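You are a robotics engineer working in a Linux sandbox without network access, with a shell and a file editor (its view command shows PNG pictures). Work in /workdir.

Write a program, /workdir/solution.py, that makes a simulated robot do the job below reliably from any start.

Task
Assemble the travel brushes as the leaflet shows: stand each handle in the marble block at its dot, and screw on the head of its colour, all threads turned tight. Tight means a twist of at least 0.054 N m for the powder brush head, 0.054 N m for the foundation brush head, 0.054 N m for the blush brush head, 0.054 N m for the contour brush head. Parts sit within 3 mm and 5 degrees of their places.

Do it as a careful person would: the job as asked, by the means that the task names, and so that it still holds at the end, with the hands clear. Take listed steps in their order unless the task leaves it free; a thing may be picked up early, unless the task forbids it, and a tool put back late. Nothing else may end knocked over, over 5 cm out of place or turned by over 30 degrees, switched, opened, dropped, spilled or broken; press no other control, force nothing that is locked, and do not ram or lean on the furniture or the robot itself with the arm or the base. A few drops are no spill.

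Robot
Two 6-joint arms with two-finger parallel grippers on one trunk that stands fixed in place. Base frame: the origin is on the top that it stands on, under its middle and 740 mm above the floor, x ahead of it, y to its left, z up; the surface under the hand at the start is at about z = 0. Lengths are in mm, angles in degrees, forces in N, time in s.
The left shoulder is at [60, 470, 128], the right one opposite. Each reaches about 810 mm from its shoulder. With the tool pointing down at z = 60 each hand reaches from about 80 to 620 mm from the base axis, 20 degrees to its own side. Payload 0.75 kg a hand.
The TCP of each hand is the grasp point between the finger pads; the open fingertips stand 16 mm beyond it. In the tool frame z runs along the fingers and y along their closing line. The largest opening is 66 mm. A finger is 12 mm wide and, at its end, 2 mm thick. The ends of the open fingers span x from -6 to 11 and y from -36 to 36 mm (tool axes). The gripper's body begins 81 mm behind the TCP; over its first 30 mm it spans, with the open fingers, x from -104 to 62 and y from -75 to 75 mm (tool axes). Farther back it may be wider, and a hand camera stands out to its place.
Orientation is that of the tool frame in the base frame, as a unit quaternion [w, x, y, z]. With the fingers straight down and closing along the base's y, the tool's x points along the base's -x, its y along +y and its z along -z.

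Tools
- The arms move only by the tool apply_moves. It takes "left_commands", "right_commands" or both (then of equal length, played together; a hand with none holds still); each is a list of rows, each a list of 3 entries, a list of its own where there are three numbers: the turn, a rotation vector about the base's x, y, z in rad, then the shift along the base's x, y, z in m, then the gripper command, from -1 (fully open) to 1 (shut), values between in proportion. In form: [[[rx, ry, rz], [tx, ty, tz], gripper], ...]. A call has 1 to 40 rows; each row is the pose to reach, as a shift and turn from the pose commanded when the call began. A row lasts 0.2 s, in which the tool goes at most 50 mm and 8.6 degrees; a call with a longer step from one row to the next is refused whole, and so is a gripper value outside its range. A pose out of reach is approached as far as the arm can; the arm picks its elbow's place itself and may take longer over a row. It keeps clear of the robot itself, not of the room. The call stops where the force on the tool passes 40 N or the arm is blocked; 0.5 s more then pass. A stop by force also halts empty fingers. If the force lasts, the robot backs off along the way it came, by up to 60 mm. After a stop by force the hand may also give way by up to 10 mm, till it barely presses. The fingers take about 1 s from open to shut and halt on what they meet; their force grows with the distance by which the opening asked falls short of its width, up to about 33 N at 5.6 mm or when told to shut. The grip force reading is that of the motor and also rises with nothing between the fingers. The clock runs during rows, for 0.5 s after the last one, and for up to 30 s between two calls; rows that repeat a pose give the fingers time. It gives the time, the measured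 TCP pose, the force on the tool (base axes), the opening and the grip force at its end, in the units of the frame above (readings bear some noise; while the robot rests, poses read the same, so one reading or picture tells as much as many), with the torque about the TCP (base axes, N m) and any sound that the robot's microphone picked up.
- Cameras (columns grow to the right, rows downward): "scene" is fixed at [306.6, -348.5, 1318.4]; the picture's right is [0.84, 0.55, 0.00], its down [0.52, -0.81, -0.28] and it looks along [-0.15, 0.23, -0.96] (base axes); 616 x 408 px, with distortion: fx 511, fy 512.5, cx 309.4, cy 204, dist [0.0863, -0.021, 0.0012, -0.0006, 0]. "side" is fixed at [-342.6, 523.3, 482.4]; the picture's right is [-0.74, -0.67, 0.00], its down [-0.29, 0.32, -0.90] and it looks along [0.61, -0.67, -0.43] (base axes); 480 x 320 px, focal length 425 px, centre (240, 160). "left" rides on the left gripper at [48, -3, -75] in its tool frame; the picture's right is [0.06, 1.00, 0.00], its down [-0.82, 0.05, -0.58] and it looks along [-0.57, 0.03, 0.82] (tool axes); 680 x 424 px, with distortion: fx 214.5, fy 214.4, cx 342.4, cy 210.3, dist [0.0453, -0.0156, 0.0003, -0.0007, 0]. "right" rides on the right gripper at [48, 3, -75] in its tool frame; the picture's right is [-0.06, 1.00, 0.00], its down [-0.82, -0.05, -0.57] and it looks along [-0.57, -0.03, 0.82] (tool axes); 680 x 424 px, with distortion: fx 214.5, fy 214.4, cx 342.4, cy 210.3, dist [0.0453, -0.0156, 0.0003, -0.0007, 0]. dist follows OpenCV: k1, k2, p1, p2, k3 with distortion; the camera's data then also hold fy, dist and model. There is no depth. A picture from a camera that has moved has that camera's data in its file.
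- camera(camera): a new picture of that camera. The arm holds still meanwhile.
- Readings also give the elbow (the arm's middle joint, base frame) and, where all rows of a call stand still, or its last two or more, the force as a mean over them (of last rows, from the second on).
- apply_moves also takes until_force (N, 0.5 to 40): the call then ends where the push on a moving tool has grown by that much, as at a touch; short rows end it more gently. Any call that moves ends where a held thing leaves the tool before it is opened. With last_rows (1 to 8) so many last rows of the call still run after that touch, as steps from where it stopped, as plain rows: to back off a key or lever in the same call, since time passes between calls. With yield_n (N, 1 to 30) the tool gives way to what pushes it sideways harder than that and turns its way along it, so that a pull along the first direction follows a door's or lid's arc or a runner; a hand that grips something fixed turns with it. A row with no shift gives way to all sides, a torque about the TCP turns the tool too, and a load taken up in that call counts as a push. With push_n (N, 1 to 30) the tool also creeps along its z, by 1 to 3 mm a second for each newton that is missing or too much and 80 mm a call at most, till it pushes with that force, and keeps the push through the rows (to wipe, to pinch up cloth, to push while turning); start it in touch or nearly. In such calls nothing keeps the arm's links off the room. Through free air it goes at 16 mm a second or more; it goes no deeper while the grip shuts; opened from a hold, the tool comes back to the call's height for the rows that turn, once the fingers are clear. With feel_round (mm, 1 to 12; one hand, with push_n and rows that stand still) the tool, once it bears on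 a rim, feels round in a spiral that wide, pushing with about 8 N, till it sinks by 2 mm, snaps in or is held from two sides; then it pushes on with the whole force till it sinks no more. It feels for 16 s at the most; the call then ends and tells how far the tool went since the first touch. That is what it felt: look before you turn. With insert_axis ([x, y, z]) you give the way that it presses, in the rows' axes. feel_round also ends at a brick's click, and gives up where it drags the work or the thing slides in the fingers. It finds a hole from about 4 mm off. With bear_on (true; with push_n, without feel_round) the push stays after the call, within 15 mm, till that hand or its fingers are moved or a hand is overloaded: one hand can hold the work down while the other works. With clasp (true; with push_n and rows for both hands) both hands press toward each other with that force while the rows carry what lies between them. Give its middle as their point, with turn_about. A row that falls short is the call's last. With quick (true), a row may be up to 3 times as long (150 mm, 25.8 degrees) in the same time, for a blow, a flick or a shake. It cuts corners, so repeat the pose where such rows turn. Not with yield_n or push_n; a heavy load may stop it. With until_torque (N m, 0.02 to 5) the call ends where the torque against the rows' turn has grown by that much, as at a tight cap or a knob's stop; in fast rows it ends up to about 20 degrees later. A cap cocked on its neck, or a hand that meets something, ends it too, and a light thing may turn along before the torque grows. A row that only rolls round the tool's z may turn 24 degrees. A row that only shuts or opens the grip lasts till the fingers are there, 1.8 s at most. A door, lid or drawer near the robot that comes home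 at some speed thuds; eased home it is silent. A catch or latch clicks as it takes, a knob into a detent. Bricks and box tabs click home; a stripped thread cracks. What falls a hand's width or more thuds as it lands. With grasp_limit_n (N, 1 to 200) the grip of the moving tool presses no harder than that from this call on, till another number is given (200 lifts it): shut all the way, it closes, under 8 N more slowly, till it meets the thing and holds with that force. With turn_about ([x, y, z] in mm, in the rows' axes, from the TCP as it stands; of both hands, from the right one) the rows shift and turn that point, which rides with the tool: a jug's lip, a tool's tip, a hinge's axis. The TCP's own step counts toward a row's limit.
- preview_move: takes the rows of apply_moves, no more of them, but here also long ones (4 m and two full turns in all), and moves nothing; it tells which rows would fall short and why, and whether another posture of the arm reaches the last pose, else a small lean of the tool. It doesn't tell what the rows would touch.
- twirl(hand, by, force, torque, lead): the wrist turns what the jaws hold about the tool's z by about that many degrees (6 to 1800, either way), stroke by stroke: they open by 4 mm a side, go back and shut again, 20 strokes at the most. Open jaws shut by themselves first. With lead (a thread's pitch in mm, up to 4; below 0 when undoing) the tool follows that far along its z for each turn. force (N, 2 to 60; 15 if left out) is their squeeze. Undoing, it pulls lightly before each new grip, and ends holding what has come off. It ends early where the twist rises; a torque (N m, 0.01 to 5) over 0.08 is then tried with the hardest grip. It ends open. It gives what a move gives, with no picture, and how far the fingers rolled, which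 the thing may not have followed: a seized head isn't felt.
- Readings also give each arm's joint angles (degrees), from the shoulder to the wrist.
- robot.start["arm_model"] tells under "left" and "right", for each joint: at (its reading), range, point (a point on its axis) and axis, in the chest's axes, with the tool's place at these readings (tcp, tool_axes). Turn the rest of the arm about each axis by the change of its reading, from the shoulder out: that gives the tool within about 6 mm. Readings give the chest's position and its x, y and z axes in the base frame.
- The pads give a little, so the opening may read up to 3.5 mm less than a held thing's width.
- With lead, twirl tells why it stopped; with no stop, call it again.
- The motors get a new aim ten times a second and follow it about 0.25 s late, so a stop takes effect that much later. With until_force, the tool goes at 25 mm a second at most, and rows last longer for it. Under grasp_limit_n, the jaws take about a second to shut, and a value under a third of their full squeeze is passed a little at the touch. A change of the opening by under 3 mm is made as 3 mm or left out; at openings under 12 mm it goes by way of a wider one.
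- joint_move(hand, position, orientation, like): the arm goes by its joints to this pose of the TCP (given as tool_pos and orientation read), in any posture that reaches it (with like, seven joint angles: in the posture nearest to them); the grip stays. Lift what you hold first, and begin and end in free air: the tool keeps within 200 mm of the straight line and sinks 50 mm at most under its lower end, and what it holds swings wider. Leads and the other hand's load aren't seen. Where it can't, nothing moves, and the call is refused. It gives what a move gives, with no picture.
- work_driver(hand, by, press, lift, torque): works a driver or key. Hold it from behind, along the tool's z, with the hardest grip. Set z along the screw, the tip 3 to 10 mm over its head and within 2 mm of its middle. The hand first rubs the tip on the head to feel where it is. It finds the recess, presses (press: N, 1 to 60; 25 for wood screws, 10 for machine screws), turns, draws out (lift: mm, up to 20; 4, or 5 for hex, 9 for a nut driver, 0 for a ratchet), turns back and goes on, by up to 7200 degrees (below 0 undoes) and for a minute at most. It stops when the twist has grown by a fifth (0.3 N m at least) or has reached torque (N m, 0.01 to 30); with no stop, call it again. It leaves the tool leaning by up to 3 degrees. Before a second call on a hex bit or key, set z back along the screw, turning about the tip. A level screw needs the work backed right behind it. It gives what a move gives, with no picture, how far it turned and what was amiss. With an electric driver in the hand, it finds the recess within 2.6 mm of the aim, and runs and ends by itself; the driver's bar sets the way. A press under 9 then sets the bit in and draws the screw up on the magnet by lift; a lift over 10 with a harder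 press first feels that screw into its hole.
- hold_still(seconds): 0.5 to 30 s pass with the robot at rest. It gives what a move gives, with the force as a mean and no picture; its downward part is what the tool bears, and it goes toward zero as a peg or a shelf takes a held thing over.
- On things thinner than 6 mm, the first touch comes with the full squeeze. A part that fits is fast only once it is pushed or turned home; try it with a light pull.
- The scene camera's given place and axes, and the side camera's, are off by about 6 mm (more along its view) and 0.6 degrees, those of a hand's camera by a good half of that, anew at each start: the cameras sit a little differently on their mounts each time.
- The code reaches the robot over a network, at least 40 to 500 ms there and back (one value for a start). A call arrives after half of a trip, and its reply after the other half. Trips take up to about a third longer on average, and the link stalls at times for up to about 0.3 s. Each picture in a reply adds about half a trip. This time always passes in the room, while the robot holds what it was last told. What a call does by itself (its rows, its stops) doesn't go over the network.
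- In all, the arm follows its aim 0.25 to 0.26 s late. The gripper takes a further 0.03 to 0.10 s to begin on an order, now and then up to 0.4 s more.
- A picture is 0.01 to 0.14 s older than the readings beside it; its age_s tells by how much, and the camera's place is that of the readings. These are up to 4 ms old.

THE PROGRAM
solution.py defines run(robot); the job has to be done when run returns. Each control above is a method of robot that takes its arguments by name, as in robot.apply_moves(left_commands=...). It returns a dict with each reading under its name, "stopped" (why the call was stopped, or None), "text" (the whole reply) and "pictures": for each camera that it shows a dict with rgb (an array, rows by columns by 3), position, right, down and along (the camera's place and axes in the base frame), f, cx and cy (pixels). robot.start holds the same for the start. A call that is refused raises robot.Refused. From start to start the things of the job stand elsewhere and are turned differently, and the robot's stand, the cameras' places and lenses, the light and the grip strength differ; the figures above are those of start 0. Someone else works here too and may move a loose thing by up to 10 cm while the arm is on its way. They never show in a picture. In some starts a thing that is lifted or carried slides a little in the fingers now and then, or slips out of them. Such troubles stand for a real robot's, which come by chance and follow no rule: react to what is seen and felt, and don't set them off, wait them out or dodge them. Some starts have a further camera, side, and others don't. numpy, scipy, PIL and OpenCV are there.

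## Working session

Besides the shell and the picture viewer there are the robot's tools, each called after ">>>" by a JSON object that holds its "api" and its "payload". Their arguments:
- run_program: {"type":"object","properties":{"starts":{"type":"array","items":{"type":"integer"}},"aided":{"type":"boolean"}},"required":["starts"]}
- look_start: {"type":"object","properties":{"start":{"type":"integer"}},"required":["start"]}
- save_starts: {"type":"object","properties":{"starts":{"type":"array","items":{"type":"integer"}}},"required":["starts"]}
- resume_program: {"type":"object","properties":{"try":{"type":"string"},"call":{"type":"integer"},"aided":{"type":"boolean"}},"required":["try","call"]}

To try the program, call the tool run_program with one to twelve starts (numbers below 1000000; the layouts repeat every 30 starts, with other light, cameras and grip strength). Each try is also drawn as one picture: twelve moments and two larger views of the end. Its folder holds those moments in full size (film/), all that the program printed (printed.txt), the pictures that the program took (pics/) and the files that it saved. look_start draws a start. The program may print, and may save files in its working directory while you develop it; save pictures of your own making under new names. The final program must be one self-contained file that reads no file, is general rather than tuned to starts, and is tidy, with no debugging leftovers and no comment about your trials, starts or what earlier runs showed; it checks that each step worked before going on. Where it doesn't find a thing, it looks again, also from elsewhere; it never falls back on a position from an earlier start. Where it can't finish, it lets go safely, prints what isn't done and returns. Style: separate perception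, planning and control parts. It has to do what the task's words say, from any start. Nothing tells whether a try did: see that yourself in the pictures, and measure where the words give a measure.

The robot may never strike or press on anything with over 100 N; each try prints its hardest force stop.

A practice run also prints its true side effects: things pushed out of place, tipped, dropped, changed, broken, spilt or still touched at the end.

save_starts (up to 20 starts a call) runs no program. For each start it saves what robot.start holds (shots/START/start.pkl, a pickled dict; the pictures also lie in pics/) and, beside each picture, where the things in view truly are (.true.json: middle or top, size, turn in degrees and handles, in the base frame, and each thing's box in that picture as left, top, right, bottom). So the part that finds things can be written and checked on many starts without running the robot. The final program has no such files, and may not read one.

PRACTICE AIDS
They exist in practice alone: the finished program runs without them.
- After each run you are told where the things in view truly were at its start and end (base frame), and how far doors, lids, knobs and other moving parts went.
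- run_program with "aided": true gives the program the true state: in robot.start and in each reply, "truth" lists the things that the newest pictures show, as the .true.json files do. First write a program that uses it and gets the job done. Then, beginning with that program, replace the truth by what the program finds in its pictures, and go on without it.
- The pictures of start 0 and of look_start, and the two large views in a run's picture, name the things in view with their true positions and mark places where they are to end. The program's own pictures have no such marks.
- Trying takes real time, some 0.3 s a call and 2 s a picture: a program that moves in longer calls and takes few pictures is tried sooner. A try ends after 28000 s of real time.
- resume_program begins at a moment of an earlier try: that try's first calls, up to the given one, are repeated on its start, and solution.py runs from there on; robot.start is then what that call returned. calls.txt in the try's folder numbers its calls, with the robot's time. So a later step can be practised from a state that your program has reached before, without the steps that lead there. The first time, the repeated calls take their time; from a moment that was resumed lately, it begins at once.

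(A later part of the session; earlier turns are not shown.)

View /workdir/view/m.png

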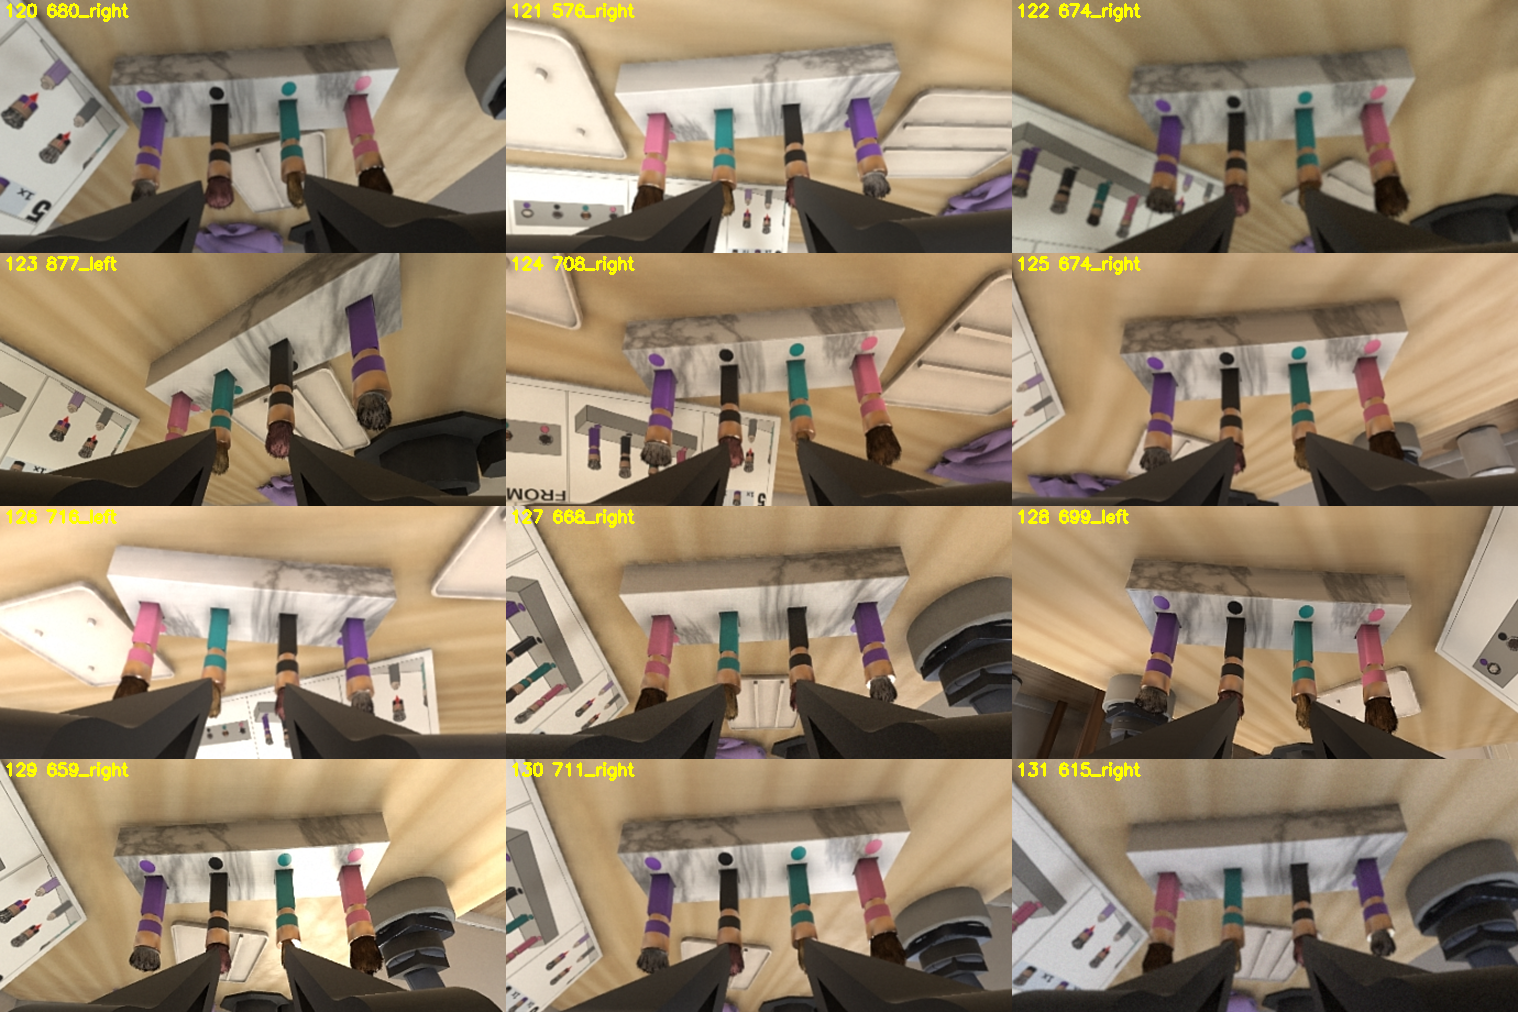

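>>> {"api": "run_program", "payload": {"starts": [132,133,134,135,136,137,138,139,140]}}

```text
start 132: the program ran to its end; ended at 923 s after 573 calls; force stops 0; side effects: none; picture: runs/046_start132/film.png
truly, at the start (base frame, mm): marble block middle [256.0, 13.0, 18.0], turned 138.0 degrees; pink brush handle middle [260.0, 239.0, 19.0], turned -83.0 degrees; teal brush handle middle [249.0, 329.0, 19.0], turned -83.0 degrees; black brush handle middle [266.0, 195.0, 19.0], turned -83.0 degrees; purple brush handle middle [255.0, 284.0, 19.0], turned -83.0 degrees; powder brush head middle [330.0, -311.0, 33.0], turned -96.0 degrees; foundation brush head middle [268.0, -224.0, 30.0], turned -96.0 degrees; blush brush head middle [337.0, -231.0, 29.0], turned -96.0 degrees; contour brush head middle [260.0, -304.0, 26.0], turned -96.0 degrees; handle tray middle [259.0, 262.0, 6.0], turned -83.0 degrees; leaflet middle [535.0, -85.0, 133.0], turned -96.0 degrees; brush head tray middle [299.0, -267.0, 6.0], turned -96.0 degrees; lilac pyjama shorts middle [339.0, 524.0, 34.0], its own corners (two of the hem, then the upper outer ends) [[329.0, 478.0, 1.0], [458.0, 487.0, 1.0], [457.0, 592.0, 5.0], [309.0, 617.0, 2.0]], the middle of its top edge [415.0, 544.0, 1.0], 18% lying open
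truly, at the end (base frame, mm): marble block middle [256.0, 13.0, 18.0], turned 138.0 degrees; pink brush handle middle [325.0, -49.0, 51.0], turned 135.0 degrees; teal brush handle middle [279.0, -7.0, 51.0], turned 137.0 degrees; black brush handle middle [233.0, 34.0, 51.0], turned 137.0 degrees; purple brush handle middle [187.0, 76.0, 51.0], turned 135.0 degrees; powder brush head middle [325.0, -49.0, 115.0], turned -81.0 degrees; foundation brush head middle [279.0, -7.0, 112.0], turned 71.0 degrees; blush brush head middle [233.0, 34.0, 111.0], turned 101.0 degrees; contour brush head middle [187.0, 76.0, 108.0], turned -101.0 degrees; brush head tray middle [297.0, -268.0, 6.0], turned -96.0 degrees; lilac pyjama shorts middle [339.0, 524.0, 34.0], its own corners (two of the hem, then the upper outer ends) [[329.0, 478.0, 1.0], [458.0, 487.0, 1.0], [457.0, 592.0, 5.0], [309.0, 617.0, 2.0]], the middle of its top edge [415.0, 544.0, 1.0], 18% lying open; handle tray middle [259.0, 262.0, 6.0], turned -83.0 degrees; leaflet middle [535.0, -85.0, 133.0], turned -96.0 degrees
All four brushes are assembled.

start 133: the program ran to its end; ended at 883 s after 534 calls; force stops 0; side effects: none; picture: runs/046_start133/film.png
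truly, at the start (base frame, mm): marble block middle [272.0, 22.0, 18.0], turned 171.0 degrees; pink brush handle middle [299.0, 282.0, 19.0], turned -94.0 degrees; teal brush handle middle [305.0, 372.0, 19.0], turned -94.0 degrees; black brush handle middle [296.0, 237.0, 19.0], turned -94.0 degrees; purple brush handle middle [302.0, 327.0, 19.0], turned -94.0 degrees; powder brush head middle [348.0, -188.0, 33.0], turned -87.0 degrees; foundation brush head middle [275.0, -111.0, 30.0], turned -87.0 degrees; blush brush head middle [345.0, -108.0, 29.0], turned -87.0 degrees; contour brush head middle [278.0, -191.0, 26.0], turned -87.0 degrees; handle tray middle [302.0, 304.0, 6.0], turned -94.0 degrees; brush head tray middle [312.0, -150.0, 6.0], turned -87.0 degrees; leaflet middle [517.0, 20.0, 133.0], turned -87.0 degrees; lilac pyjama shorts middle [339.0, 574.0, 34.0], its own corners (two of the hem, then the upper outer ends) [[329.0, 528.0, 1.0], [458.0, 537.0, 1.0], [457.0, 641.0, 5.0], [309.0, 667.0, 2.0]], the middle of its top edge [415.0, 594.0, 1.0], 18% lying open
truly, at the end (base frame, mm): marble block middle [272.0, 22.0, 18.0], turned 171.0 degrees; pink brush handle middle [364.0, 8.0, 51.0], turned 78.0 degrees; teal brush handle middle [303.0, 18.0, 51.0], turned 169.0 degrees; black brush handle middle [242.0, 27.0, 51.0], turned 169.0 degrees; purple brush handle middle [181.0, 37.0, 51.0], turned 168.0 degrees; powder brush head middle [364.0, 8.0, 115.0], turned -93.0 degrees; foundation brush head middle [303.0, 18.0, 112.0], turned -69.0 degrees; blush brush head middle [242.0, 27.0, 111.0], turned -32.0 degrees; contour brush head middle [181.0, 37.0, 108.0], turned -69.0 degrees; handle tray middle [302.0, 304.0, 6.0],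 turned -94.0 degrees; lilac pyjama shorts middle [339.0, 574.0, 34.0], its own corners (two of the hem, then the upper outer ends) [[329.0, 528.0, 1.0], [458.0, 537.0, 1.0], [457.0, 641.0, 5.0], [309.0, 667.0, 2.0]], the middle of its top edge [415.0, 594.0, 1.0], 18% lying open; brush head tray middle [311.0, -152.0, 6.0], turned -87.0 degrees; leaflet middle [517.0, 20.0, 133.0], turned -87.0 degrees
All four brushes are assembled.

start 134: the program ran to its end; ended at 964 s after 603 calls; force stops 0; side effects: none; picture: runs/046_start134/film.png
truly, at the start (base frame, mm): marble block middle [233.0, -57.0, 18.0], turned -103.0 degrees; pink brush handle middle [181.0, 175.0, 19.0], turned -88.0 degrees; teal brush handle middle [178.0, 265.0, 19.0], turned -88.0 degrees; black brush handle middle [182.0, 130.0, 19.0], turned -88.0 degrees; purple brush handle middle [180.0, 220.0, 19.0], turned -88.0 degrees; powder brush head middle [299.0, -332.0, 33.0], turned -89.0 degrees; foundation brush head middle [227.0, -254.0, 30.0], turned -89.0 degrees; blush brush head middle [297.0, -252.0, 29.0], turned -89.0 degrees; contour brush head middle [229.0, -334.0, 26.0], turned -89.0 degrees; leaflet middle [544.0, -176.0, 133.0], turned -94.0 degrees; brush head tray middle [263.0, -293.0, 6.0], turned -89.0 degrees; handle tray middle [182.0, 198.0, 6.0], turned -88.0 degrees
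truly, at the end (base frame, mm): marble block middle [233.0, -56.0, 18.0], turned -103.0 degrees; pink brush handle middle [255.0, 34.0, 51.0], turned 74.0 degrees; teal brush handle middle [240.0, -26.0, 51.0], turned 75.0 degrees; black brush handle middle [226.0, -86.0, 51.0], turned 74.0 degrees; purple brush handle middle [212.0, -147.0, 51.0], turned 74.0 degrees; powder brush head middle [255.0, 34.0, 115.0], turned -130.0 degrees; foundation brush head middle [240.0, -26.0, 112.0], turned -165.0 degrees; blush brush head middle [226.0, -86.0, 111.0], turned -135.0 degrees; contour brush head middle [212.0, -147.0, 108.0], turned -127.0 degrees; lilac pyjama shorts middle [289.0, 474.0, 34.0], its own corners (two of the hem, then the upper outer ends) [[279.0, 428.0, 1.0], [408.0, 437.0, 1.0], [407.0, 542.0, 5.0], [259.0, 567.0, 2.0]], the middle of its top edge [365.0, 494.0, 1.0], 18% lying open; brush head tray middle [261.0, -294.0, 6.0], turned -89.0 degrees; leaflet middle [544.0, -176.0, 133.0], turned -94.0 degrees; handle tray middle [182.0, 198.0, 6.0], turned -88.0 degrees
All four brushes are assembled.

start 135: the program ran to its end; ended at 1147 s after 638 calls; force stops 0; side effects: none; picture: runs/046_start135/film.png
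truly, at the start (base frame, mm): marble block middle [286.0, -60.0, 18.0], turned -83.0 degrees; pink brush handle middle [259.0, 191.0, 19.0], turned -84.0 degrees; teal brush handle middle [250.0, 281.0, 19.0], turned -84.0 degrees; black brush handle middle [264.0, 146.0, 19.0], turned -84.0 degrees; purple brush handle middle [255.0, 236.0, 19.0], turned -84.0 degrees; powder brush head middle [351.0, -366.0, 33.0], turned -89.0 degrees; foundation brush head middle [279.0, -287.0, 30.0], turned -89.0 degrees; blush brush head middle [349.0, -286.0, 29.0], turned -89.0 degrees; contour brush head middle [281.0, -367.0, 26.0], turned -89.0 degrees; handle tray middle [259.0, 214.0, 6.0], turned -84.0 degrees; leaflet middle [554.0, -104.0, 133.0], turned -76.0 degrees; brush head tray middle [315.0, -326.0, 6.0], turned -89.0 degrees
truly, at the end (base frame, mm): marble block middle [286.0, -60.0, 18.0], turned -83.0 degrees; pink brush handle middle [274.0, 33.0, 51.0], turned 95.0 degrees; teal brush handle middle [282.0, -29.0, 51.0], turned 96.0 degrees; black brush handle middle [290.0, -90.0, 51.0], turned 94.0 degrees; purple brush handle middle [297.0, -152.0, 51.0], turned 94.0 degrees; powder brush head middle [274.0, 33.0, 115.0], turned 38.0 degrees; foundation brush head middle [282.0, -29.0, 112.0], turned -113.0 degrees; blush brush head middle [290.0, -90.0, 111.0], turned -116.0 degrees; contour brush head middle [297.0, -152.0, 108.0], turned -108.0 degrees; lilac pyjama shorts middle [339.0, 474.0, 34.0], its own corners (two of the hem, then the upper outer ends) [[329.0, 428.0, 1.0], [458.0, 437.0, 1.0], [457.0, 542.0, 5.0], [309.0, 567.0, 2.0]], the middle of its top edge [415.0, 494.0, 1.0], 18% lying open; brush head tray middle [313.0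, -328.0, 6.0], turned -89.0 degrees; handle tray middle [259.0, 214.0, 6.0], turned -84.0 degrees; leaflet middle [554.0, -104.0, 133.0], turned -76.0 degrees
All four brushes are assembled.

start 136: the program ran to its end; ended at 1055 s after 668 calls; force stops 0; side effects: none; picture: runs/046_start136/film.png
truly, at the start (base frame, mm): marble block middle [200.0, -36.0, 18.0], turned -80.0 degrees; pink brush handle middle [253.0, 183.0, 19.0], turned -91.0 degrees; teal brush handle middle [255.0, 273.0, 19.0], turned -91.0 degrees; black brush handle middle [252.0, 139.0, 19.0], turned -91.0 degrees; purple brush handle middle [254.0, 228.0, 19.0], turned -91.0 degrees; powder brush head middle [294.0, -306.0, 33.0], turned -85.0 degrees; foundation brush head middle [217.0, -233.0, 30.0], turned -85.0 degrees; blush brush head middle [286.0, -227.0, 29.0], turned -85.0 degrees; contour brush head middle [224.0, -313.0, 26.0], turned -85.0 degrees; leaflet middle [473.0, -15.0, 133.0], turned -97.0 degrees; brush head tray middle [255.0, -270.0, 6.0], turned -85.0 degrees; handle tray middle [255.0, 206.0, 6.0], turned -91.0 degrees; lilac pyjama shorts middle [289.0, 474.0, 34.0], its own corners (two of the hem, then the upper outer ends) [[279.0, 428.0, 1.0], [408.0, 437.0, 1.0], [407.0, 542.0, 5.0], [259.0, 567.0, 2.0]], the middle of its top edge [365.0, 494.0, 1.0], 18% lying open
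truly, at the end (base frame, mm): marble block middle [200.0, -36.0, 18.0], turned -81.0 degrees; pink brush handle middle [185.0, 56.0, 51.0], turned 99.0 degrees; teal brush handle middle [195.0, -5.0, 51.0], turned 98.0 degrees; black brush handle middle [205.0, -66.0, 51.0], turned 98.0 degrees; purple brush handle middle [215.0, -127.0, 51.0], turned 98.0 degrees; powder brush head middle [185.0, 56.0, 115.0], turned -104.0 degrees; foundation brush head middle [195.0, -5.0, 112.0], turned -141.0 degrees; blush brush head middle [205.0, -66.0, 111.0], turned -141.0 degrees; contour brush head middle [215.0, -127.0, 108.0], turned -107.0 degrees; lilac pyjama shorts middle [289.0, 474.0, 34.0], its own corners (two of the hem, then the upper outer ends) [[279.0, 428.0, 1.0], [408.0, 437.0, 1.0], [407.0, 542.0, 5.0], [259.0, 567.0, 2.0]], the middle of its top edge [365.0, 494.0, 1.0], 18% lying open; brush head tray middle [253.0, -272.0, 6.0], turned -85.0 degrees; handle tray middle [255.0, 206.0, 6.0], turned -91.0 degrees; leaflet middle [473.0, -15.0, 133.0], turned -97.0 degrees
All four brushes are assembled.

start 137: the program ran to its end; ended at 1352 s after 729 calls; force stops 0; side effects: none; picture: runs/046_start137/film.png
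truly, at the start (base frame, mm): marble block middle [283.0, 44.0, 18.0], turned 53.0 degrees; pink brush handle middle [278.0, 278.0, 19.0], turned -98.0 degrees; teal brush handle middle [291.0, 367.0, 19.0], turned -98.0 degrees; black brush handle middle [272.0, 233.0, 19.0], turned -98.0 degrees; purple brush handle middle [284.0, 322.0, 19.0], turned -98.0 degrees; powder brush head middle [344.0, -205.0, 33.0], turned -90.0 degrees; foundation brush head middle [274.0, -125.0, 30.0], turned -90.0 degrees; blush brush head middle [344.0, -125.0, 29.0], turned -90.0 degrees; contour brush head middle [274.0, -205.0, 26.0], turned -90.0 degrees; handle tray middle [283.0, 300.0, 6.0], turned -98.0 degrees; brush head tray middle [309.0, -165.0, 6.0], turned -90.0 degrees; leaflet middle [563.0, 90.0, 133.0], turned -104.0 degrees
truly, at the end (base frame, mm): marble block middle [284.0, 45.0, 18.0], turned 53.0 degrees; pink brush handle middle [227.0, -29.0, 51.0], turned -130.0 degrees; teal brush handle middle [265.0, 20.0, 51.0], turned -130.0 degrees; black brush handle middle [302.0, 69.0, 51.0], turned 50.0 degrees; purple brush handle middle [340.0, 119.0, 51.0], turned -130.0 degrees; powder brush head middle [227.0, -29.0, 115.0], turned 20.0 degrees; foundation brush head middle [265.0, 20.0, 112.0], turned -19.0 degrees; blush brush head middle [302.0, 69.0, 111.0], turned 154.0 degrees; contour brush head middle [340.0, 119.0, 108.0], turned -30.0 degrees; handle tray middle [283.0, 300.0, 6.0], turned -98.0 degrees; lilac pyjama shorts middle [339.0, 574.0, 34.0], its own corners (two of the hem, then the upper outer ends) [[329.0, 528.0, 1.0], [458.0, 537.0, 1.0], [457.0, 641.0, 5.0], [309.0, 667.0, 2.0]], the middle of its top edge [415.0,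 594.0, 1.0], 18% lying open; brush head tray middle [307.0, -168.0, 6.0], turned -90.0 degrees; leaflet middle [563.0, 90.0, 133.0], turned -104.0 degrees
All four brushes are assembled.

start 138: the program ran to its end; ended at 1099 s after 666 calls; force stops 0; side effects: none; picture: runs/046_start138/film.png
truly, at the start (base frame, mm): marble block middle [238.0, 41.0, 18.0], turned -143.0 degrees; pink brush handle middle [236.0, 240.0, 19.0], turned -88.0 degrees; teal brush handle middle [234.0, 330.0, 19.0], turned -88.0 degrees; black brush handle middle [238.0, 195.0, 19.0], turned -88.0 degrees; purple brush handle middle [235.0, 285.0, 19.0], turned -88.0 degrees; powder brush head middle [302.0, -313.0, 33.0], turned -84.0 degrees; foundation brush head middle [224.0, -241.0, 30.0], turned -84.0 degrees; blush brush head middle [294.0, -233.0, 29.0], turned -84.0 degrees; contour brush head middle [233.0, -320.0, 26.0], turned -84.0 degrees; handle tray middle [237.0, 262.0, 6.0], turned -88.0 degrees; leaflet middle [495.0, -17.0, 133.0], turned -92.0 degrees; brush head tray middle [263.0, -277.0, 6.0], turned -84.0 degrees; lilac pyjama shorts middle [289.0, 524.0, 34.0], its own corners (two of the hem, then the upper outer ends) [[279.0, 478.0, 1.0], [408.0, 487.0, 1.0], [407.0, 592.0, 5.0], [259.0, 617.0, 2.0]], the middle of its top edge [365.0, 544.0, 1.0], 18% lying open
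truly, at the end (base frame, mm): marble block middle [238.0, 41.0, 18.0], turned -143.0 degrees; pink brush handle middle [312.0, 96.0, 51.0], turned -55.0 degrees; teal brush handle middle [263.0, 59.0, 51.0], turned -146.0 degrees; black brush handle middle [213.0, 22.0, 51.0], turned -146.0 degrees; purple brush handle middle [163.0, -15.0, 51.0], turned 34.0 degrees; powder brush head middle [312.0, 96.0, 115.0], turned -125.0 degrees; foundation brush head middle [263.0, 59.0, 112.0], turned -22.0 degrees; blush brush head middle [213.0, 22.0, 111.0], turned -170.0 degrees; contour brush head middle [163.0, -15.0, 108.0], turned -170.0 degrees; brush head tray middle [263.0, -277.0, 6.0], turned -84.0 degrees; lilac pyjama shorts middle [289.0, 524.0, 34.0], its own corners (two of the hem, then the upper outer ends) [[279.0, 478.0, 1.0], [408.0, 487.0, 1.0], [407.0, 592.0, 5.0], [259.0, 617.0, 2.0]], the middle of its top edge [365.0, 544.0, 1.0], 18% lying open; handle tray middle [237.0, 262.0, 6.0], turned -88.0 degrees; leaflet middle [495.0, -17.0, 133.0], turned -92.0 degrees
All four brushes are assembled.

start 139: the program ran to its end; ended at 890 s after 533 calls; force stops 0; side effects: none; picture: runs/046_start139/film.png
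truly, at the start (base frame, mm): marble block middle [294.0, -58.0, 18.0], turned -64.0 degrees; pink brush handle middle [253.0, 176.0, 19.0], turned -108.0 degrees; teal brush handle middle [281.0, 261.0, 19.0], turned -108.0 degrees; black brush handle middle [240.0, 133.0, 19.0], turned -108.0 degrees; purple brush handle middle [267.0, 219.0, 19.0], turned -108.0 degrees; powder brush head middle [344.0, -342.0, 33.0], turned -95.0 degrees; foundation brush head middle [281.0, -256.0, 30.0], turned -95.0 degrees; blush brush head middle [350.0, -262.0, 29.0], turned -95.0 degrees; contour brush head middle [274.0, -336.0, 26.0], turned -95.0 degrees; brush head tray middle [312.0, -299.0, 6.0], turned -95.0 degrees; handle tray middle [262.0, 197.0, 6.0], turned -108.0 degrees; leaflet middle [558.0, -123.0, 133.0], turned -91.0 degrees; lilac pyjama shorts middle [339.0, 474.0, 34.0], its own corners (two of the hem, then the upper outer ends) [[329.0, 428.0, 1.0], [458.0, 437.0, 1.0], [457.0, 542.0, 5.0], [309.0, 567.0, 2.0]], the middle of its top edge [415.0, 494.0, 1.0], 18% lying open
truly, at the end (base frame, mm): marble block middle [295.0, -58.0, 18.0], turned -64.0 degrees; pink brush handle middle [254.0, 26.0, 51.0], turned 113.0 degrees; teal brush handle middle [281.0, -30.0, 51.0], turned 113.0 degrees; black brush handle middle [308.0, -86.0, 51.0], turned 113.0 degrees; purple brush handle middle [335.0, -142.0, 51.0], turned 113.0 degrees; powder brush head middle [254.0, 26.0, 115.0], turned -99.0 degrees; foundation brush head middle [281.0, -30.0, 112.0], turned -97.0 degrees; blush brush head middle [308.0, -86.0, 111.0], turned -101.0 degrees; contour brush head middle [335.0, -142.0, 108.0], turned -100.0 degrees; lilac pyjama shorts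 middle [339.0, 474.0, 34.0], its own corners (two of the hem, then the upper outer ends) [[329.0, 428.0, 1.0], [458.0, 437.0, 1.0], [457.0, 542.0, 5.0], [309.0, 567.0, 2.0]], the middle of its top edge [415.0, 494.0, 1.0], 18% lying open; brush head tray middle [311.0, -299.0, 6.0], turned -95.0 degrees; handle tray middle [262.0, 197.0, 6.0], turned -108.0 degrees; leaflet middle [558.0, -123.0, 133.0], turned -91.0 degrees
All four brushes are assembled.

start 140: the program ran to its end; ended at 1138 s after 661 calls; force stops 0; side effects: none; picture: runs/046_start140/film.png
truly, at the start (base frame, mm): marble block middle [209.0, -31.0, 18.0], turned 16.0 degrees; pink brush handle middle [197.0, 183.0, 19.0], turned -121.0 degrees; teal brush handle middle [243.0, 260.0, 19.0], turned -121.0 degrees; black brush handle middle [173.0, 144.0, 19.0], turned -121.0 degrees; purple brush handle middle [220.0, 221.0, 19.0], turned -121.0 degrees; powder brush head middle [291.0, -310.0, 33.0], turned -83.0 degrees; foundation brush head middle [211.0, -240.0, 30.0], turned -83.0 degrees; blush brush head middle [280.0, -231.0, 29.0], turned -83.0 degrees; contour brush head middle [221.0, -319.0, 26.0], turned -83.0 degrees; leaflet middle [476.0, -81.0, 133.0], turned -98.0 degrees; handle tray middle [210.0, 201.0, 6.0], turned -121.0 degrees; brush head tray middle [251.0, -275.0, 6.0], turned -83.0 degrees; lilac pyjama shorts middle [289.0, 474.0, 34.0], its own corners (two of the hem, then the upper outer ends) [[279.0, 428.0, 1.0], [408.0, 437.0, 1.0], [407.0, 541.0, 5.0], [259.0, 567.0, 2.0]], the middle of its top edge [365.0, 494.0, 1.0], 18% lying open
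truly, at the end (base frame, mm): marble block middle [209.0, -31.0, 18.0], turned 16.0 degrees; pink brush handle middle [120.0, -56.0, 51.0], turned -166.0 degrees; teal brush handle middle [180.0, -39.0, 51.0], turned -167.0 degrees; black brush handle middle [239.0, -22.0, 51.0], turned -165.0 degrees; purple brush handle middle [299.0, -5.0, 51.0], turned -166.0 degrees; powder brush head middle [120.0, -56.0, 115.0], turned -9.0 degrees; foundation brush head middle [180.0, -39.0, 112.0], turned -41.0 degrees; blush brush head middle [239.0, -22.0, 111.0], turned -41.0 degrees; contour brush head middle [299.0, -5.0, 108.0], turned -9.0 degrees; lilac pyjama shorts middle [289.0, 474.0, 34.0], its own corners (two of the hem, then the upper outer ends) [[279.0, 428.0, 1.0], [408.0, 437.0, 1.0], [407.0, 541.0, 5.0], [259.0, 567.0, 2.0]], the middle of its top edge [365.0, 494.0, 1.0], 18% lying open; brush head tray middle [247.0, -277.0, 6.0], turned -83.0 degrees; handle tray middle [210.0, 201.0, 6.0], turned -121.0 degrees; leaflet middle [476.0, -81.0, 133.0], turned -98.0 degrees
All four brushes are assembled.
```

```bash
cd /workdir && cmp solution.py old/final_045.py && echo same; wc -l solution.py; python3 -m py_compile solution.py && echo ok; ls runs | tail -12
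```

```text
same
2529 solution.py
ok
045_start129
045_start130
045_start131
046_start132
046_start133
046_start134
046_start135
046_start136
046_start137
046_start138
046_start139
046_start140
```

>>> {"api": "run_program", "payload": {"starts": [141,142,173,144,145,176,147,148,149]}}

```text
start 141: the program ran to its end; ended at 982 s after 569 calls; force stops 0; side effects: none; picture: runs/047_start141/film.png
truly, at the start (base frame, mm): marble block middle [229.0, -47.0, 18.0], turned -92.0 degrees; pink brush handle middle [215.0, 194.0, 19.0], turned -91.0 degrees; teal brush handle middle [217.0, 284.0, 19.0], turned -91.0 degrees; black brush handle middle [214.0, 149.0, 19.0], turned -91.0 degrees; purple brush handle middle [216.0, 239.0, 19.0], turned -91.0 degrees; powder brush head middle [294.0, -315.0, 33.0], turned -90.0 degrees; foundation brush head middle [225.0, -234.0, 30.0], turned -90.0 degrees; blush brush head middle [295.0, -235.0, 29.0], turned -90.0 degrees; contour brush head middle [224.0, -314.0, 26.0], turned -90.0 degrees; brush head tray middle [259.0, -275.0, 6.0], turned -90.0 degrees; leaflet middle [541.0, -12.0, 133.0], turned -100.0 degrees; handle tray middle [217.0, 217.0, 6.0], turned -91.0 degrees; lilac pyjama shorts middle [289.0, 474.0, 34.0], its own corners (two of the hem, then the upper outer ends) [[279.0, 428.0, 1.0], [408.0, 437.0, 1.0], [407.0, 541.0, 5.0], [259.0, 567.0, 2.0]], the middle of its top edge [365.0, 494.0, 1.0], 18% lying open
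truly, at the end (base frame, mm): marble block middle [230.0, -47.0, 18.0], turned -92.0 degrees; pink brush handle middle [232.0, 46.0, 51.0], turned 86.0 degrees; teal brush handle middle [230.0, -16.0, 51.0], turned 87.0 degrees; black brush handle middle [229.0, -78.0, 51.0], turned 86.0 degrees; purple brush handle middle [227.0, -140.0, 51.0], turned 86.0 degrees; powder brush head middle [232.0, 46.0, 115.0], turned -126.0 degrees; foundation brush head middle [230.0, -16.0, 112.0], turned -155.0 degrees; blush brush head middle [229.0, -78.0, 111.0], turned -156.0 degrees; contour brush head middle [227.0, -140.0, 108.0], turned -157.0 degrees; lilac pyjama shorts middle [289.0, 474.0, 34.0], its own corners (two of the hem, then the upper outer ends) [[279.0, 428.0, 1.0], [408.0, 437.0, 1.0], [407.0, 541.0, 5.0], [259.0, 567.0, 2.0]], the middle of its top edge [365.0, 494.0, 1.0], 18% lying open; brush head tray middle [257.0, -276.0, 6.0], turned -90.0 degrees; handle tray middle [217.0, 217.0, 6.0], turned -91.0 degrees; leaflet middle [541.0, -12.0, 133.0], turned -100.0 degrees
All four brushes are assembled.

start 142: the program ran to its end; ended at 931 s after 533 calls; force stops 0; side effects: none; picture: runs/047_start142/film.png
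truly, at the start (base frame, mm): marble block middle [228.0, -70.0, 18.0], turned 140.0 degrees; pink brush handle middle [217.0, 173.0, 19.0], turned -81.0 degrees; teal brush handle middle [203.0, 262.0, 19.0], turned -81.0 degrees; black brush handle middle [224.0, 129.0, 19.0], turned -81.0 degrees; purple brush handle middle [210.0, 218.0, 19.0], turned -81.0 degrees; powder brush head middle [293.0, -331.0, 33.0], turned -98.0 degrees; foundation brush head middle [234.0, -242.0, 30.0], turned -98.0 degrees; blush brush head middle [303.0, -252.0, 29.0], turned -98.0 degrees; contour brush head middle [223.0, -322.0, 26.0], turned -98.0 degrees; brush head tray middle [263.0, -287.0, 6.0], turned -98.0 degrees; leaflet middle [532.0, -156.0, 133.0], turned -98.0 degrees; handle tray middle [215.0, 196.0, 6.0], turned -81.0 degrees
truly, at the end (base frame, mm): marble block middle [228.0, -70.0, 18.0], turned 140.0 degrees; pink brush handle middle [299.0, -130.0, 51.0], turned 137.0 degrees; teal brush handle middle [252.0, -90.0, 51.0], turned 137.0 degrees; black brush handle middle [205.0, -49.0, 51.0], turned -43.0 degrees; purple brush handle middle [157.0, -9.0, 51.0], turned -43.0 degrees; powder brush head middle [299.0, -130.0, 115.0], turned -76.0 degrees; foundation brush head middle [252.0, -90.0, 112.0], turned 71.0 degrees; blush brush head middle [205.0, -49.0, 111.0], turned 100.0 degrees; contour brush head middle [157.0, -9.0, 108.0], turned 69.0 degrees; lilac pyjama shorts middle [289.0, 474.0, 34.0], its own corners (two of the hem, then the upper outer ends) [[279.0, 428.0, 1.0], [408.0, 437.0, 1.0], [407.0, 542.0, 5.0], [259.0, 567.0, 2.0]], the middle of its top edge [365.0, 494.0, 1.0], 18% lying open; brush head tray middle [260.0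, -289.0, 6.0], turned -98.0 degrees; handle tray middle [215.0, 196.0, 6.0], turned -81.0 degrees; leaflet middle [532.0, -156.0, 133.0], turned -98.0 degrees
All four brushes are assembled.

start 173: the program ran to its end; ended at 1073 s after 609 calls; force stops 0; side effects: none; picture: runs/047_start173/film.png
truly, at the start (base frame, mm): marble block middle [237.0, -69.0, 18.0], turned -130.0 degrees; pink brush handle middle [226.0, 187.0, 19.0], turned -91.0 degrees; teal brush handle middle [228.0, 277.0, 19.0], turned -91.0 degrees; black brush handle middle [225.0, 142.0, 19.0], turned -91.0 degrees; purple brush handle middle [227.0, 232.0, 19.0], turned -91.0 degrees; powder brush head middle [295.0, -352.0, 33.0], turned -85.0 degrees; foundation brush head middle [219.0, -278.0, 30.0], turned -85.0 degrees; blush brush head middle [289.0, -272.0, 29.0], turned -85.0 degrees; contour brush head middle [226.0, -358.0, 26.0], turned -85.0 degrees; leaflet middle [522.0, -18.0, 133.0], turned -78.0 degrees; brush head tray middle [257.0, -315.0, 6.0], turned -85.0 degrees; handle tray middle [228.0, 209.0, 6.0], turned -91.0 degrees
truly, at the end (base frame, mm): marble block middle [237.0, -69.0, 18.0], turned -130.0 degrees; pink brush handle middle [297.0, 2.0, 51.0], turned 47.0 degrees; teal brush handle middle [257.0, -45.0, 51.0], turned 48.0 degrees; black brush handle middle [217.0, -93.0, 51.0], turned 48.0 degrees; purple brush handle middle [177.0, -140.0, 51.0], turned 48.0 degrees; powder brush head middle [297.0, 2.0, 115.0], turned -160.0 degrees; foundation brush head middle [257.0, -45.0, 112.0], turned 170.0 degrees; blush brush head middle [217.0, -93.0, 111.0], turned -158.0 degrees; contour brush head middle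 [177.0, -140.0, 108.0], turned -159.0 degrees; lilac pyjama shorts middle [289.0, 474.0, 34.0], its own corners (two of the hem, then the upper outer ends) [[279.0, 428.0, 1.0], [408.0, 437.0, 1.0], [407.0, 541.0, 5.0], [259.0, 567.0, 2.0]], the middle of its top edge [365.0, 494.0, 1.0], 18% lying open; brush head tray middle [257.0, -317.0, 6.0], turned -86.0 degrees; handle tray middle [228.0, 209.0, 6.0], turned -91.0 degrees; leaflet middle [522.0, -18.0, 133.0], turned -78.0 degrees
All four brushes are assembled.

start 144: the program ran to its end; ended at 1016 s after 614 calls; force stops 0; side effects: none; picture: runs/047_start144/film.png
truly, at the start (base frame, mm): marble block middle [264.0, -64.0, 18.0], turned -84.0 degrees; pink brush handle middle [217.0, 191.0, 19.0], turned -91.0 degrees; teal brush handle middle [218.0, 281.0, 19.0], turned -91.0 degrees; black brush handle middle [216.0, 146.0, 19.0], turned -91.0 degrees; purple brush handle middle [217.0, 236.0, 19.0], turned -91.0 degrees; powder brush head middle [290.0, -336.0, 33.0], turned -92.0 degrees; foundation brush head middle [222.0, -254.0, 30.0], turned -92.0 degrees; blush brush head middle [292.0, -257.0, 29.0], turned -92.0 degrees; contour brush head middle [220.0, -334.0, 26.0], turned -92.0 degrees; leaflet middle [538.0, -151.0, 133.0], turned -80.0 degrees; brush head tray middle [256.0, -295.0, 6.0], turned -92.0 degrees; handle tray middle [218.0, 213.0, 6.0], turned -91.0 degrees; lilac pyjama shorts middle [289.0, 474.0, 34.0], its own corners (two of the hem, then the upper outer ends) [[279.0, 428.0, 1.0], [408.0, 437.0, 1.0], [407.0, 542.0, 5.0], [259.0, 567.0, 2.0]], the middle of its top edge [365.0, 494.0, 1.0], 18% lying open
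truly, at the end (base frame, mm): marble block middle [265.0, -64.0, 18.0], turned -84.0 degrees; pink brush handle middle [255.0, 29.0, 51.0], turned 94.0 degrees; teal brush handle middle [261.0, -33.0, 51.0], turned 94.0 degrees; black brush handle middle [268.0, -95.0, 51.0], turned 93.0 degrees; purple brush handle middle [274.0, -156.0, 51.0], turned 93.0 degrees; powder brush head middle [255.0, 29.0, 115.0], turned -119.0 degrees; foundation brush head middle [261.0, -33.0, 112.0], turned -152.0 degrees; blush brush head middle [268.0, -95.0, 111.0], turned -109.0 degrees; contour brush head middle [274.0, -156.0, 108.0], turned -121.0 degrees; lilac pyjama shorts middle [289.0, 474.0, 34.0], its own corners (two of the hem, then the upper outer ends) [[279.0, 428.0, 1.0], [408.0, 437.0, 1.0], [407.0, 542.0, 5.0], [259.0, 567.0, 2.0]], the middle of its top edge [365.0, 494.0, 1.0], 18% lying open; brush head tray middle [256.0, -296.0, 6.0], turned -92.0 degrees; handle tray middle [218.0, 213.0, 6.0], turned -91.0 degrees; leaflet middle [538.0, -151.0, 133.0], turned -80.0 degrees
Trouble: the black handle is not where it was.
All four brushes are assembled.

start 145: the program ran to its end; ended at 1068 s after 540 calls; force stops 0; side effects: none; picture: runs/047_start145/film.png
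truly, at the start (base frame, mm): marble block middle [202.0, -48.0, 18.0], turned 117.0 degrees; pink brush handle middle [228.0, 188.0, 19.0], turned -97.0 degrees; teal brush handle middle [238.0, 277.0, 19.0], turned -97.0 degrees; black brush handle middle [223.0, 143.0, 19.0], turned -97.0 degrees; purple brush handle middle [233.0, 233.0, 19.0], turned -97.0 degrees; powder brush head middle [280.0, -344.0, 33.0], turned -92.0 degrees; foundation brush head middle [213.0, -261.0, 30.0], turned -92.0 degrees; blush brush head middle [283.0, -264.0, 29.0], turned -92.0 degrees; contour brush head middle [210.0, -341.0, 26.0], turned -92.0 degrees; brush head tray middle [247.0, -302.0, 6.0], turned -92.0 degrees; handle tray middle [232.0, 210.0, 6.0], turned -97.0 degrees; leaflet middle [548.0, -86.0, 133.0], turned -90.0 degrees; lilac pyjama shorts middle [289.0, 474.0, 34.0], its own corners (two of the hem, then the upper outer ends) [[279.0, 428.0, 1.0], [408.0, 437.0, 1.0], [407.0, 541.0, 5.0], [259.0, 567.0, 2.0]], the middle of its top edge [365.0, 494.0, 1.0], 18% lying open
truly, at the end (base frame, mm): marble block middle [202.0, -48.0, 18.0], turned 117.0 degrees; pink brush handle middle [244.0, -130.0, 51.0], turned -65.0 degrees; teal brush handle middle [216.0, -75.0, 51.0], turned -66.0 degrees; black brush handle middle [188.0, -20.0, 51.0], turned -65.0 degrees; purple brush handle middle [159.0, 35.0, 51.0], turned 115.0 degrees; powder brush head middle [244.0, -130.0, 115.0], turned 92.0 degrees; foundation brush head middle [216.0, -75.0, 112.0], turned 53.0 degrees; blush brush head middle [188.0, -20.0, 111.0], turned 93.0 degrees; contour brush head middle [159.0, 35.0, 108.0], turned 90.0 degrees; lilac pyjama shorts middle [289.0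, 474.0, 34.0], its own corners (two of the hem, then the upper outer ends) [[279.0, 428.0, 1.0], [408.0, 437.0, 1.0], [407.0, 541.0, 5.0], [259.0, 567.0, 2.0]], the middle of its top edge [365.0, 494.0, 1.0], 18% lying open; brush head tray middle [245.0, -306.0, 6.0], turned -92.0 degrees; handle tray middle [232.0, 210.0, 6.0], turned -97.0 degrees; leaflet middle [548.0, -86.0, 133.0], turned -90.0 degrees
All four brushes are assembled.

start 176: the program ran to its end; ended at 981 s after 580 calls; force stops 0; side effects: none; picture: runs/047_start176/film.png
truly, at the start (base frame, mm): marble block middle [205.0, -41.0, 18.0], turned -32.0 degrees; pink brush handle middle [246.0, 190.0, 19.0], turned -91.0 degrees; teal brush handle middle [248.0, 280.0, 19.0], turned -91.0 degrees; black brush handle middle [245.0, 145.0, 19.0], turned -91.0 degrees; purple brush handle middle [247.0, 235.0, 19.0], turned -91.0 degrees; powder brush head middle [301.0, -305.0, 33.0], turned -91.0 degrees; foundation brush head middle [233.0, -223.0, 30.0], turned -91.0 degrees; blush brush head middle [303.0, -225.0, 29.0], turned -91.0 degrees; contour brush head middle [231.0, -303.0, 26.0], turned -91.0 degrees; leaflet middle [495.0, -176.0, 133.0], turned -92.0 degrees; brush head tray middle [267.0, -264.0, 6.0], turned -91.0 degrees; handle tray middle [248.0, 212.0, 6.0], turned -91.0 degrees; lilac pyjama shorts middle [289.0, 474.0, 34.0], its own corners (two of the hem, then the upper outer ends) [[279.0, 428.0, 1.0], [408.0, 437.0, 1.0], [407.0, 542.0, 5.0], [259.0, 567.0, 2.0]], the middle of its top edge [365.0, 494.0, 1.0], 18% lying open
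truly, at the end (base frame, mm): marble block middle [205.0, -40.0, 18.0], turned -32.0 degrees; pink brush handle middle [126.0, 9.0, 51.0], turned 146.0 degrees; teal brush handle middle [179.0, -24.0, 51.0], turned 146.0 degrees; black brush handle middle [232.0, -57.0, 51.0], turned 147.0 degrees; purple brush handle middle [284.0, -89.0, 51.0], turned 145.0 degrees; powder brush head middle [126.0, 9.0, 115.0], turned -65.0 degrees; foundation brush head middle [179.0, -24.0, 112.0], turned -97.0 degrees; blush brush head middle [232.0, -57.0, 111.0], turned -94.0 degrees; contour brush head middle [284.0, -89.0, 108.0], turned -96.0 degrees; lilac pyjama shorts middle [289.0, 474.0, 34.0], its own corners (two of the hem, then the upper outer ends) [[279.0, 428.0, 1.0], [408.0, 437.0, 1.0], [407.0, 542.0, 5.0], [259.0, 567.0, 2.0]], the middle of its top edge [365.0, 494.0, 1.0], 18% lying open; brush head tray middle [264.0, -268.0, 6.0], turned -92.0 degrees; leaflet middle [495.0, -176.0, 133.0], turned -92.0 degrees; handle tray middle [248.0, 212.0, 6.0], turned -91.0 degrees
All four brushes are assembled.

start 147: the program ran to its end; ended at 1027 s after 566 calls; force stops 0; side effects: none; picture: runs/047_start147/film.png
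truly, at the start (base frame, mm): marble block middle [246.0, -48.0, 18.0], turned -91.0 degrees; pink brush handle middle [237.0, 183.0, 19.0], turned -85.0 degrees; teal brush handle middle [229.0, 273.0, 19.0], turned -85.0 degrees; black brush handle middle [241.0, 138.0, 19.0], turned -85.0 degrees; purple brush handle middle [233.0, 228.0, 19.0], turned -85.0 degrees; powder brush head middle [284.0, -372.0, 33.0], turned -101.0 degrees; foundation brush head middle [230.0, -280.0, 30.0], turned -101.0 degrees; blush brush head middle [298.0, -293.0, 29.0], turned -101.0 degrees; contour brush head middle [215.0, -359.0, 26.0], turned -101.0 degrees; leaflet middle [534.0, -75.0, 133.0], turned -97.0 degrees; handle tray middle [237.0, 206.0, 6.0], turned -85.0 degrees; brush head tray middle [257.0, -326.0, 6.0], turned -101.0 degrees
truly, at the end (base frame, mm): marble block middle [247.0, -48.0, 18.0], turned -91.0 degrees; pink brush handle middle [248.0, 45.0, 51.0], turned 89.0 degrees; teal brush handle middle [247.0, -17.0, 51.0], turned 86.0 degrees; black brush handle middle [246.0, -79.0, 51.0], turned 87.0 degrees; purple brush handle middle [245.0, -141.0, 51.0], turned 87.0 degrees; powder brush head middle [248.0, 45.0, 115.0], turned 32.0 degrees; foundation brush head middle [247.0, -17.0, 112.0], turned -165.0 degrees; blush brush head middle [246.0, -79.0, 111.0], turned -131.0 degrees; contour brush head middle [245.0, -141.0, 108.0], turned -133.0 degrees; lilac pyjama shorts middle [289.0, 474.0, 34.0], its own corners (two of the hem, then the upper outer ends) [[279.0, 428.0, 1.0], [408.0, 437.0, 1.0], [407.0, 542.0, 5.0], [259.0, 567.0, 2.0]], the middle of its top edge [365.0, 494.0, 1.0], 18% lying open; brush head tray middle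 [255.0, -327.0, 6.0], turned -100.0 degrees; handle tray middle [237.0, 206.0, 6.0], turned -85.0 degrees; leaflet middle [534.0, -75.0, 133.0], turned -97.0 degrees
All four brushes are assembled.

start 148: the program ran to its end; ended at 1270 s after 715 calls; force stops 0; side effects: none; picture: runs/047_start148/film.png
truly, at the start (base frame, mm): marble block middle [205.0, 106.0, 18.0], turned 4.0 degrees; pink brush handle middle [235.0, 294.0, 19.0], turned -88.0 degrees; teal brush handle middle [232.0, 384.0, 19.0], turned -88.0 degrees; black brush handle middle [237.0, 249.0, 19.0], turned -88.0 degrees; purple brush handle middle [233.0, 339.0, 19.0], turned -88.0 degrees; powder brush head middle [295.0, -245.0, 33.0], turned -85.0 degrees; foundation brush head middle [218.0, -171.0, 30.0], turned -85.0 degrees; blush brush head middle [288.0, -165.0, 29.0], turned -85.0 degrees; contour brush head middle [225.0, -251.0, 26.0], turned -85.0 degrees; handle tray middle [236.0, 317.0, 6.0], turned -88.0 degrees; brush head tray middle [257.0, -208.0, 6.0], turned -85.0 degrees; leaflet middle [549.0, 83.0, 133.0], turned -92.0 degrees; lilac pyjama shorts middle [289.0, 574.0, 34.0], its own corners (two of the hem, then the upper outer ends) [[279.0, 528.0, 1.0], [408.0, 537.0, 1.0], [407.0, 641.0, 5.0], [259.0, 667.0, 2.0]], the middle of its top edge [365.0, 594.0, 1.0], 18% lying open
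truly, at the end (base frame, mm): marble block middle [204.0, 106.0, 18.0], turned 4.0 degrees; pink brush handle middle [112.0, 100.0, 51.0], turned -179.0 degrees; teal brush handle middle [174.0, 104.0, 51.0], turned -179.0 degrees; black brush handle middle [235.0, 108.0, 51.0], turned 1.0 degrees; purple brush handle middle [297.0, 112.0, 51.0], turned 1.0 degrees; powder brush head middle [112.0, 100.0, 115.0], turned -31.0 degrees; foundation brush head middle [174.0, 104.0, 112.0], turned 108.0 degrees; blush brush head middle [235.0, 108.0, 111.0], turned 29.0 degrees; contour brush head middle [297.0, 112.0, 108.0], turned 34.0 degrees; handle tray middle [236.0, 317.0, 6.0], turned -88.0 degrees; brush head tray middle [256.0, -209.0, 6.0], turned -84.0 degrees; lilac pyjama shorts middle [289.0, 574.0, 34.0], its own corners (two of the hem, then the upper outer ends) [[279.0, 528.0, 1.0], [408.0, 537.0, 1.0], [407.0, 641.0, 5.0], [259.0, 667.0, 2.0]], the middle of its top edge [365.0, 594.0, 1.0], 18% lying open; leaflet middle [549.0, 83.0, 133.0], turned -92.0 degrees
Trouble: the pink head is not where it was.
All four brushes are assembled.

start 149: the program ran to its end; ended at 1017 s after 581 calls; force stops 0; side effects: none; picture: runs/047_start149/film.png
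truly, at the start (base frame, mm): marble block middle [259.0, -40.0, 18.0], turned -95.0 degrees; pink brush handle middle [220.0, 184.0, 19.0], turned -98.0 degrees; teal brush handle middle [233.0, 273.0, 19.0], turned -98.0 degrees; black brush handle middle [213.0, 139.0, 19.0], turned -98.0 degrees; purple brush handle middle [226.0, 228.0, 19.0], turned -98.0 degrees; powder brush head middle [299.0, -345.0, 33.0], turned -85.0 degrees; foundation brush head middle [222.0, -272.0, 30.0], turned -85.0 degrees; blush brush head middle [292.0, -266.0, 29.0], turned -85.0 degrees; contour brush head middle [229.0, -351.0, 26.0], turned -85.0 degrees; handle tray middle [224.0, 206.0, 6.0], turned -98.0 degrees; brush head tray middle [260.0, -309.0, 6.0], turned -85.0 degrees; leaflet middle [540.0, -89.0, 133.0], turned -90.0 degrees; lilac pyjama shorts middle [289.0, 474.0, 34.0], its own corners (two of the hem, then the upper outer ends) [[279.0, 428.0, 1.0], [408.0, 437.0, 1.0], [407.0, 542.0, 5.0], [259.0, 567.0, 2.0]], the middle of its top edge [365.0, 494.0, 1.0], 18% lying open
truly, at the end (base frame, mm): marble block middle [259.0, -40.0, 18.0], turned -95.0 degrees; pink brush handle middle [268.0, 52.0, 51.0], turned 82.0 degrees; teal brush handle middle [262.0, -9.0, 51.0], turned 82.0 degrees; black brush handle middle [256.0, -71.0, 51.0], turned 83.0 degrees; purple brush handle middle [251.0, -133.0, 51.0], turned 83.0 degrees; powder brush head middle [268.0, 52.0, 115.0], turned 41.0 degrees; foundation brush head middle [262.0, -9.0, 112.0], turned -156.0 degrees; blush brush head middle [256.0, -71.0, 111.0], turned -124.0 degrees; contour brush head middle [251.0, -133.0, 108.0], turned -123.0 degrees; lilac pyjama shorts middle [289.0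, 474.0, 34.0], its own corners (two of the hem, then the upper outer ends) [[279.0, 428.0, 1.0], [408.0, 437.0, 1.0], [407.0, 542.0, 5.0], [259.0, 567.0, 2.0]], the middle of its top edge [365.0, 494.0, 1.0], 18% lying open; brush head tray middle [259.0, -311.0, 6.0], turned -85.0 degrees; handle tray middle [224.0, 206.0, 6.0], turned -98.0 degrees; leaflet middle [540.0, -89.0, 133.0], turned -90.0 degrees
All four brushes are assembled.
```

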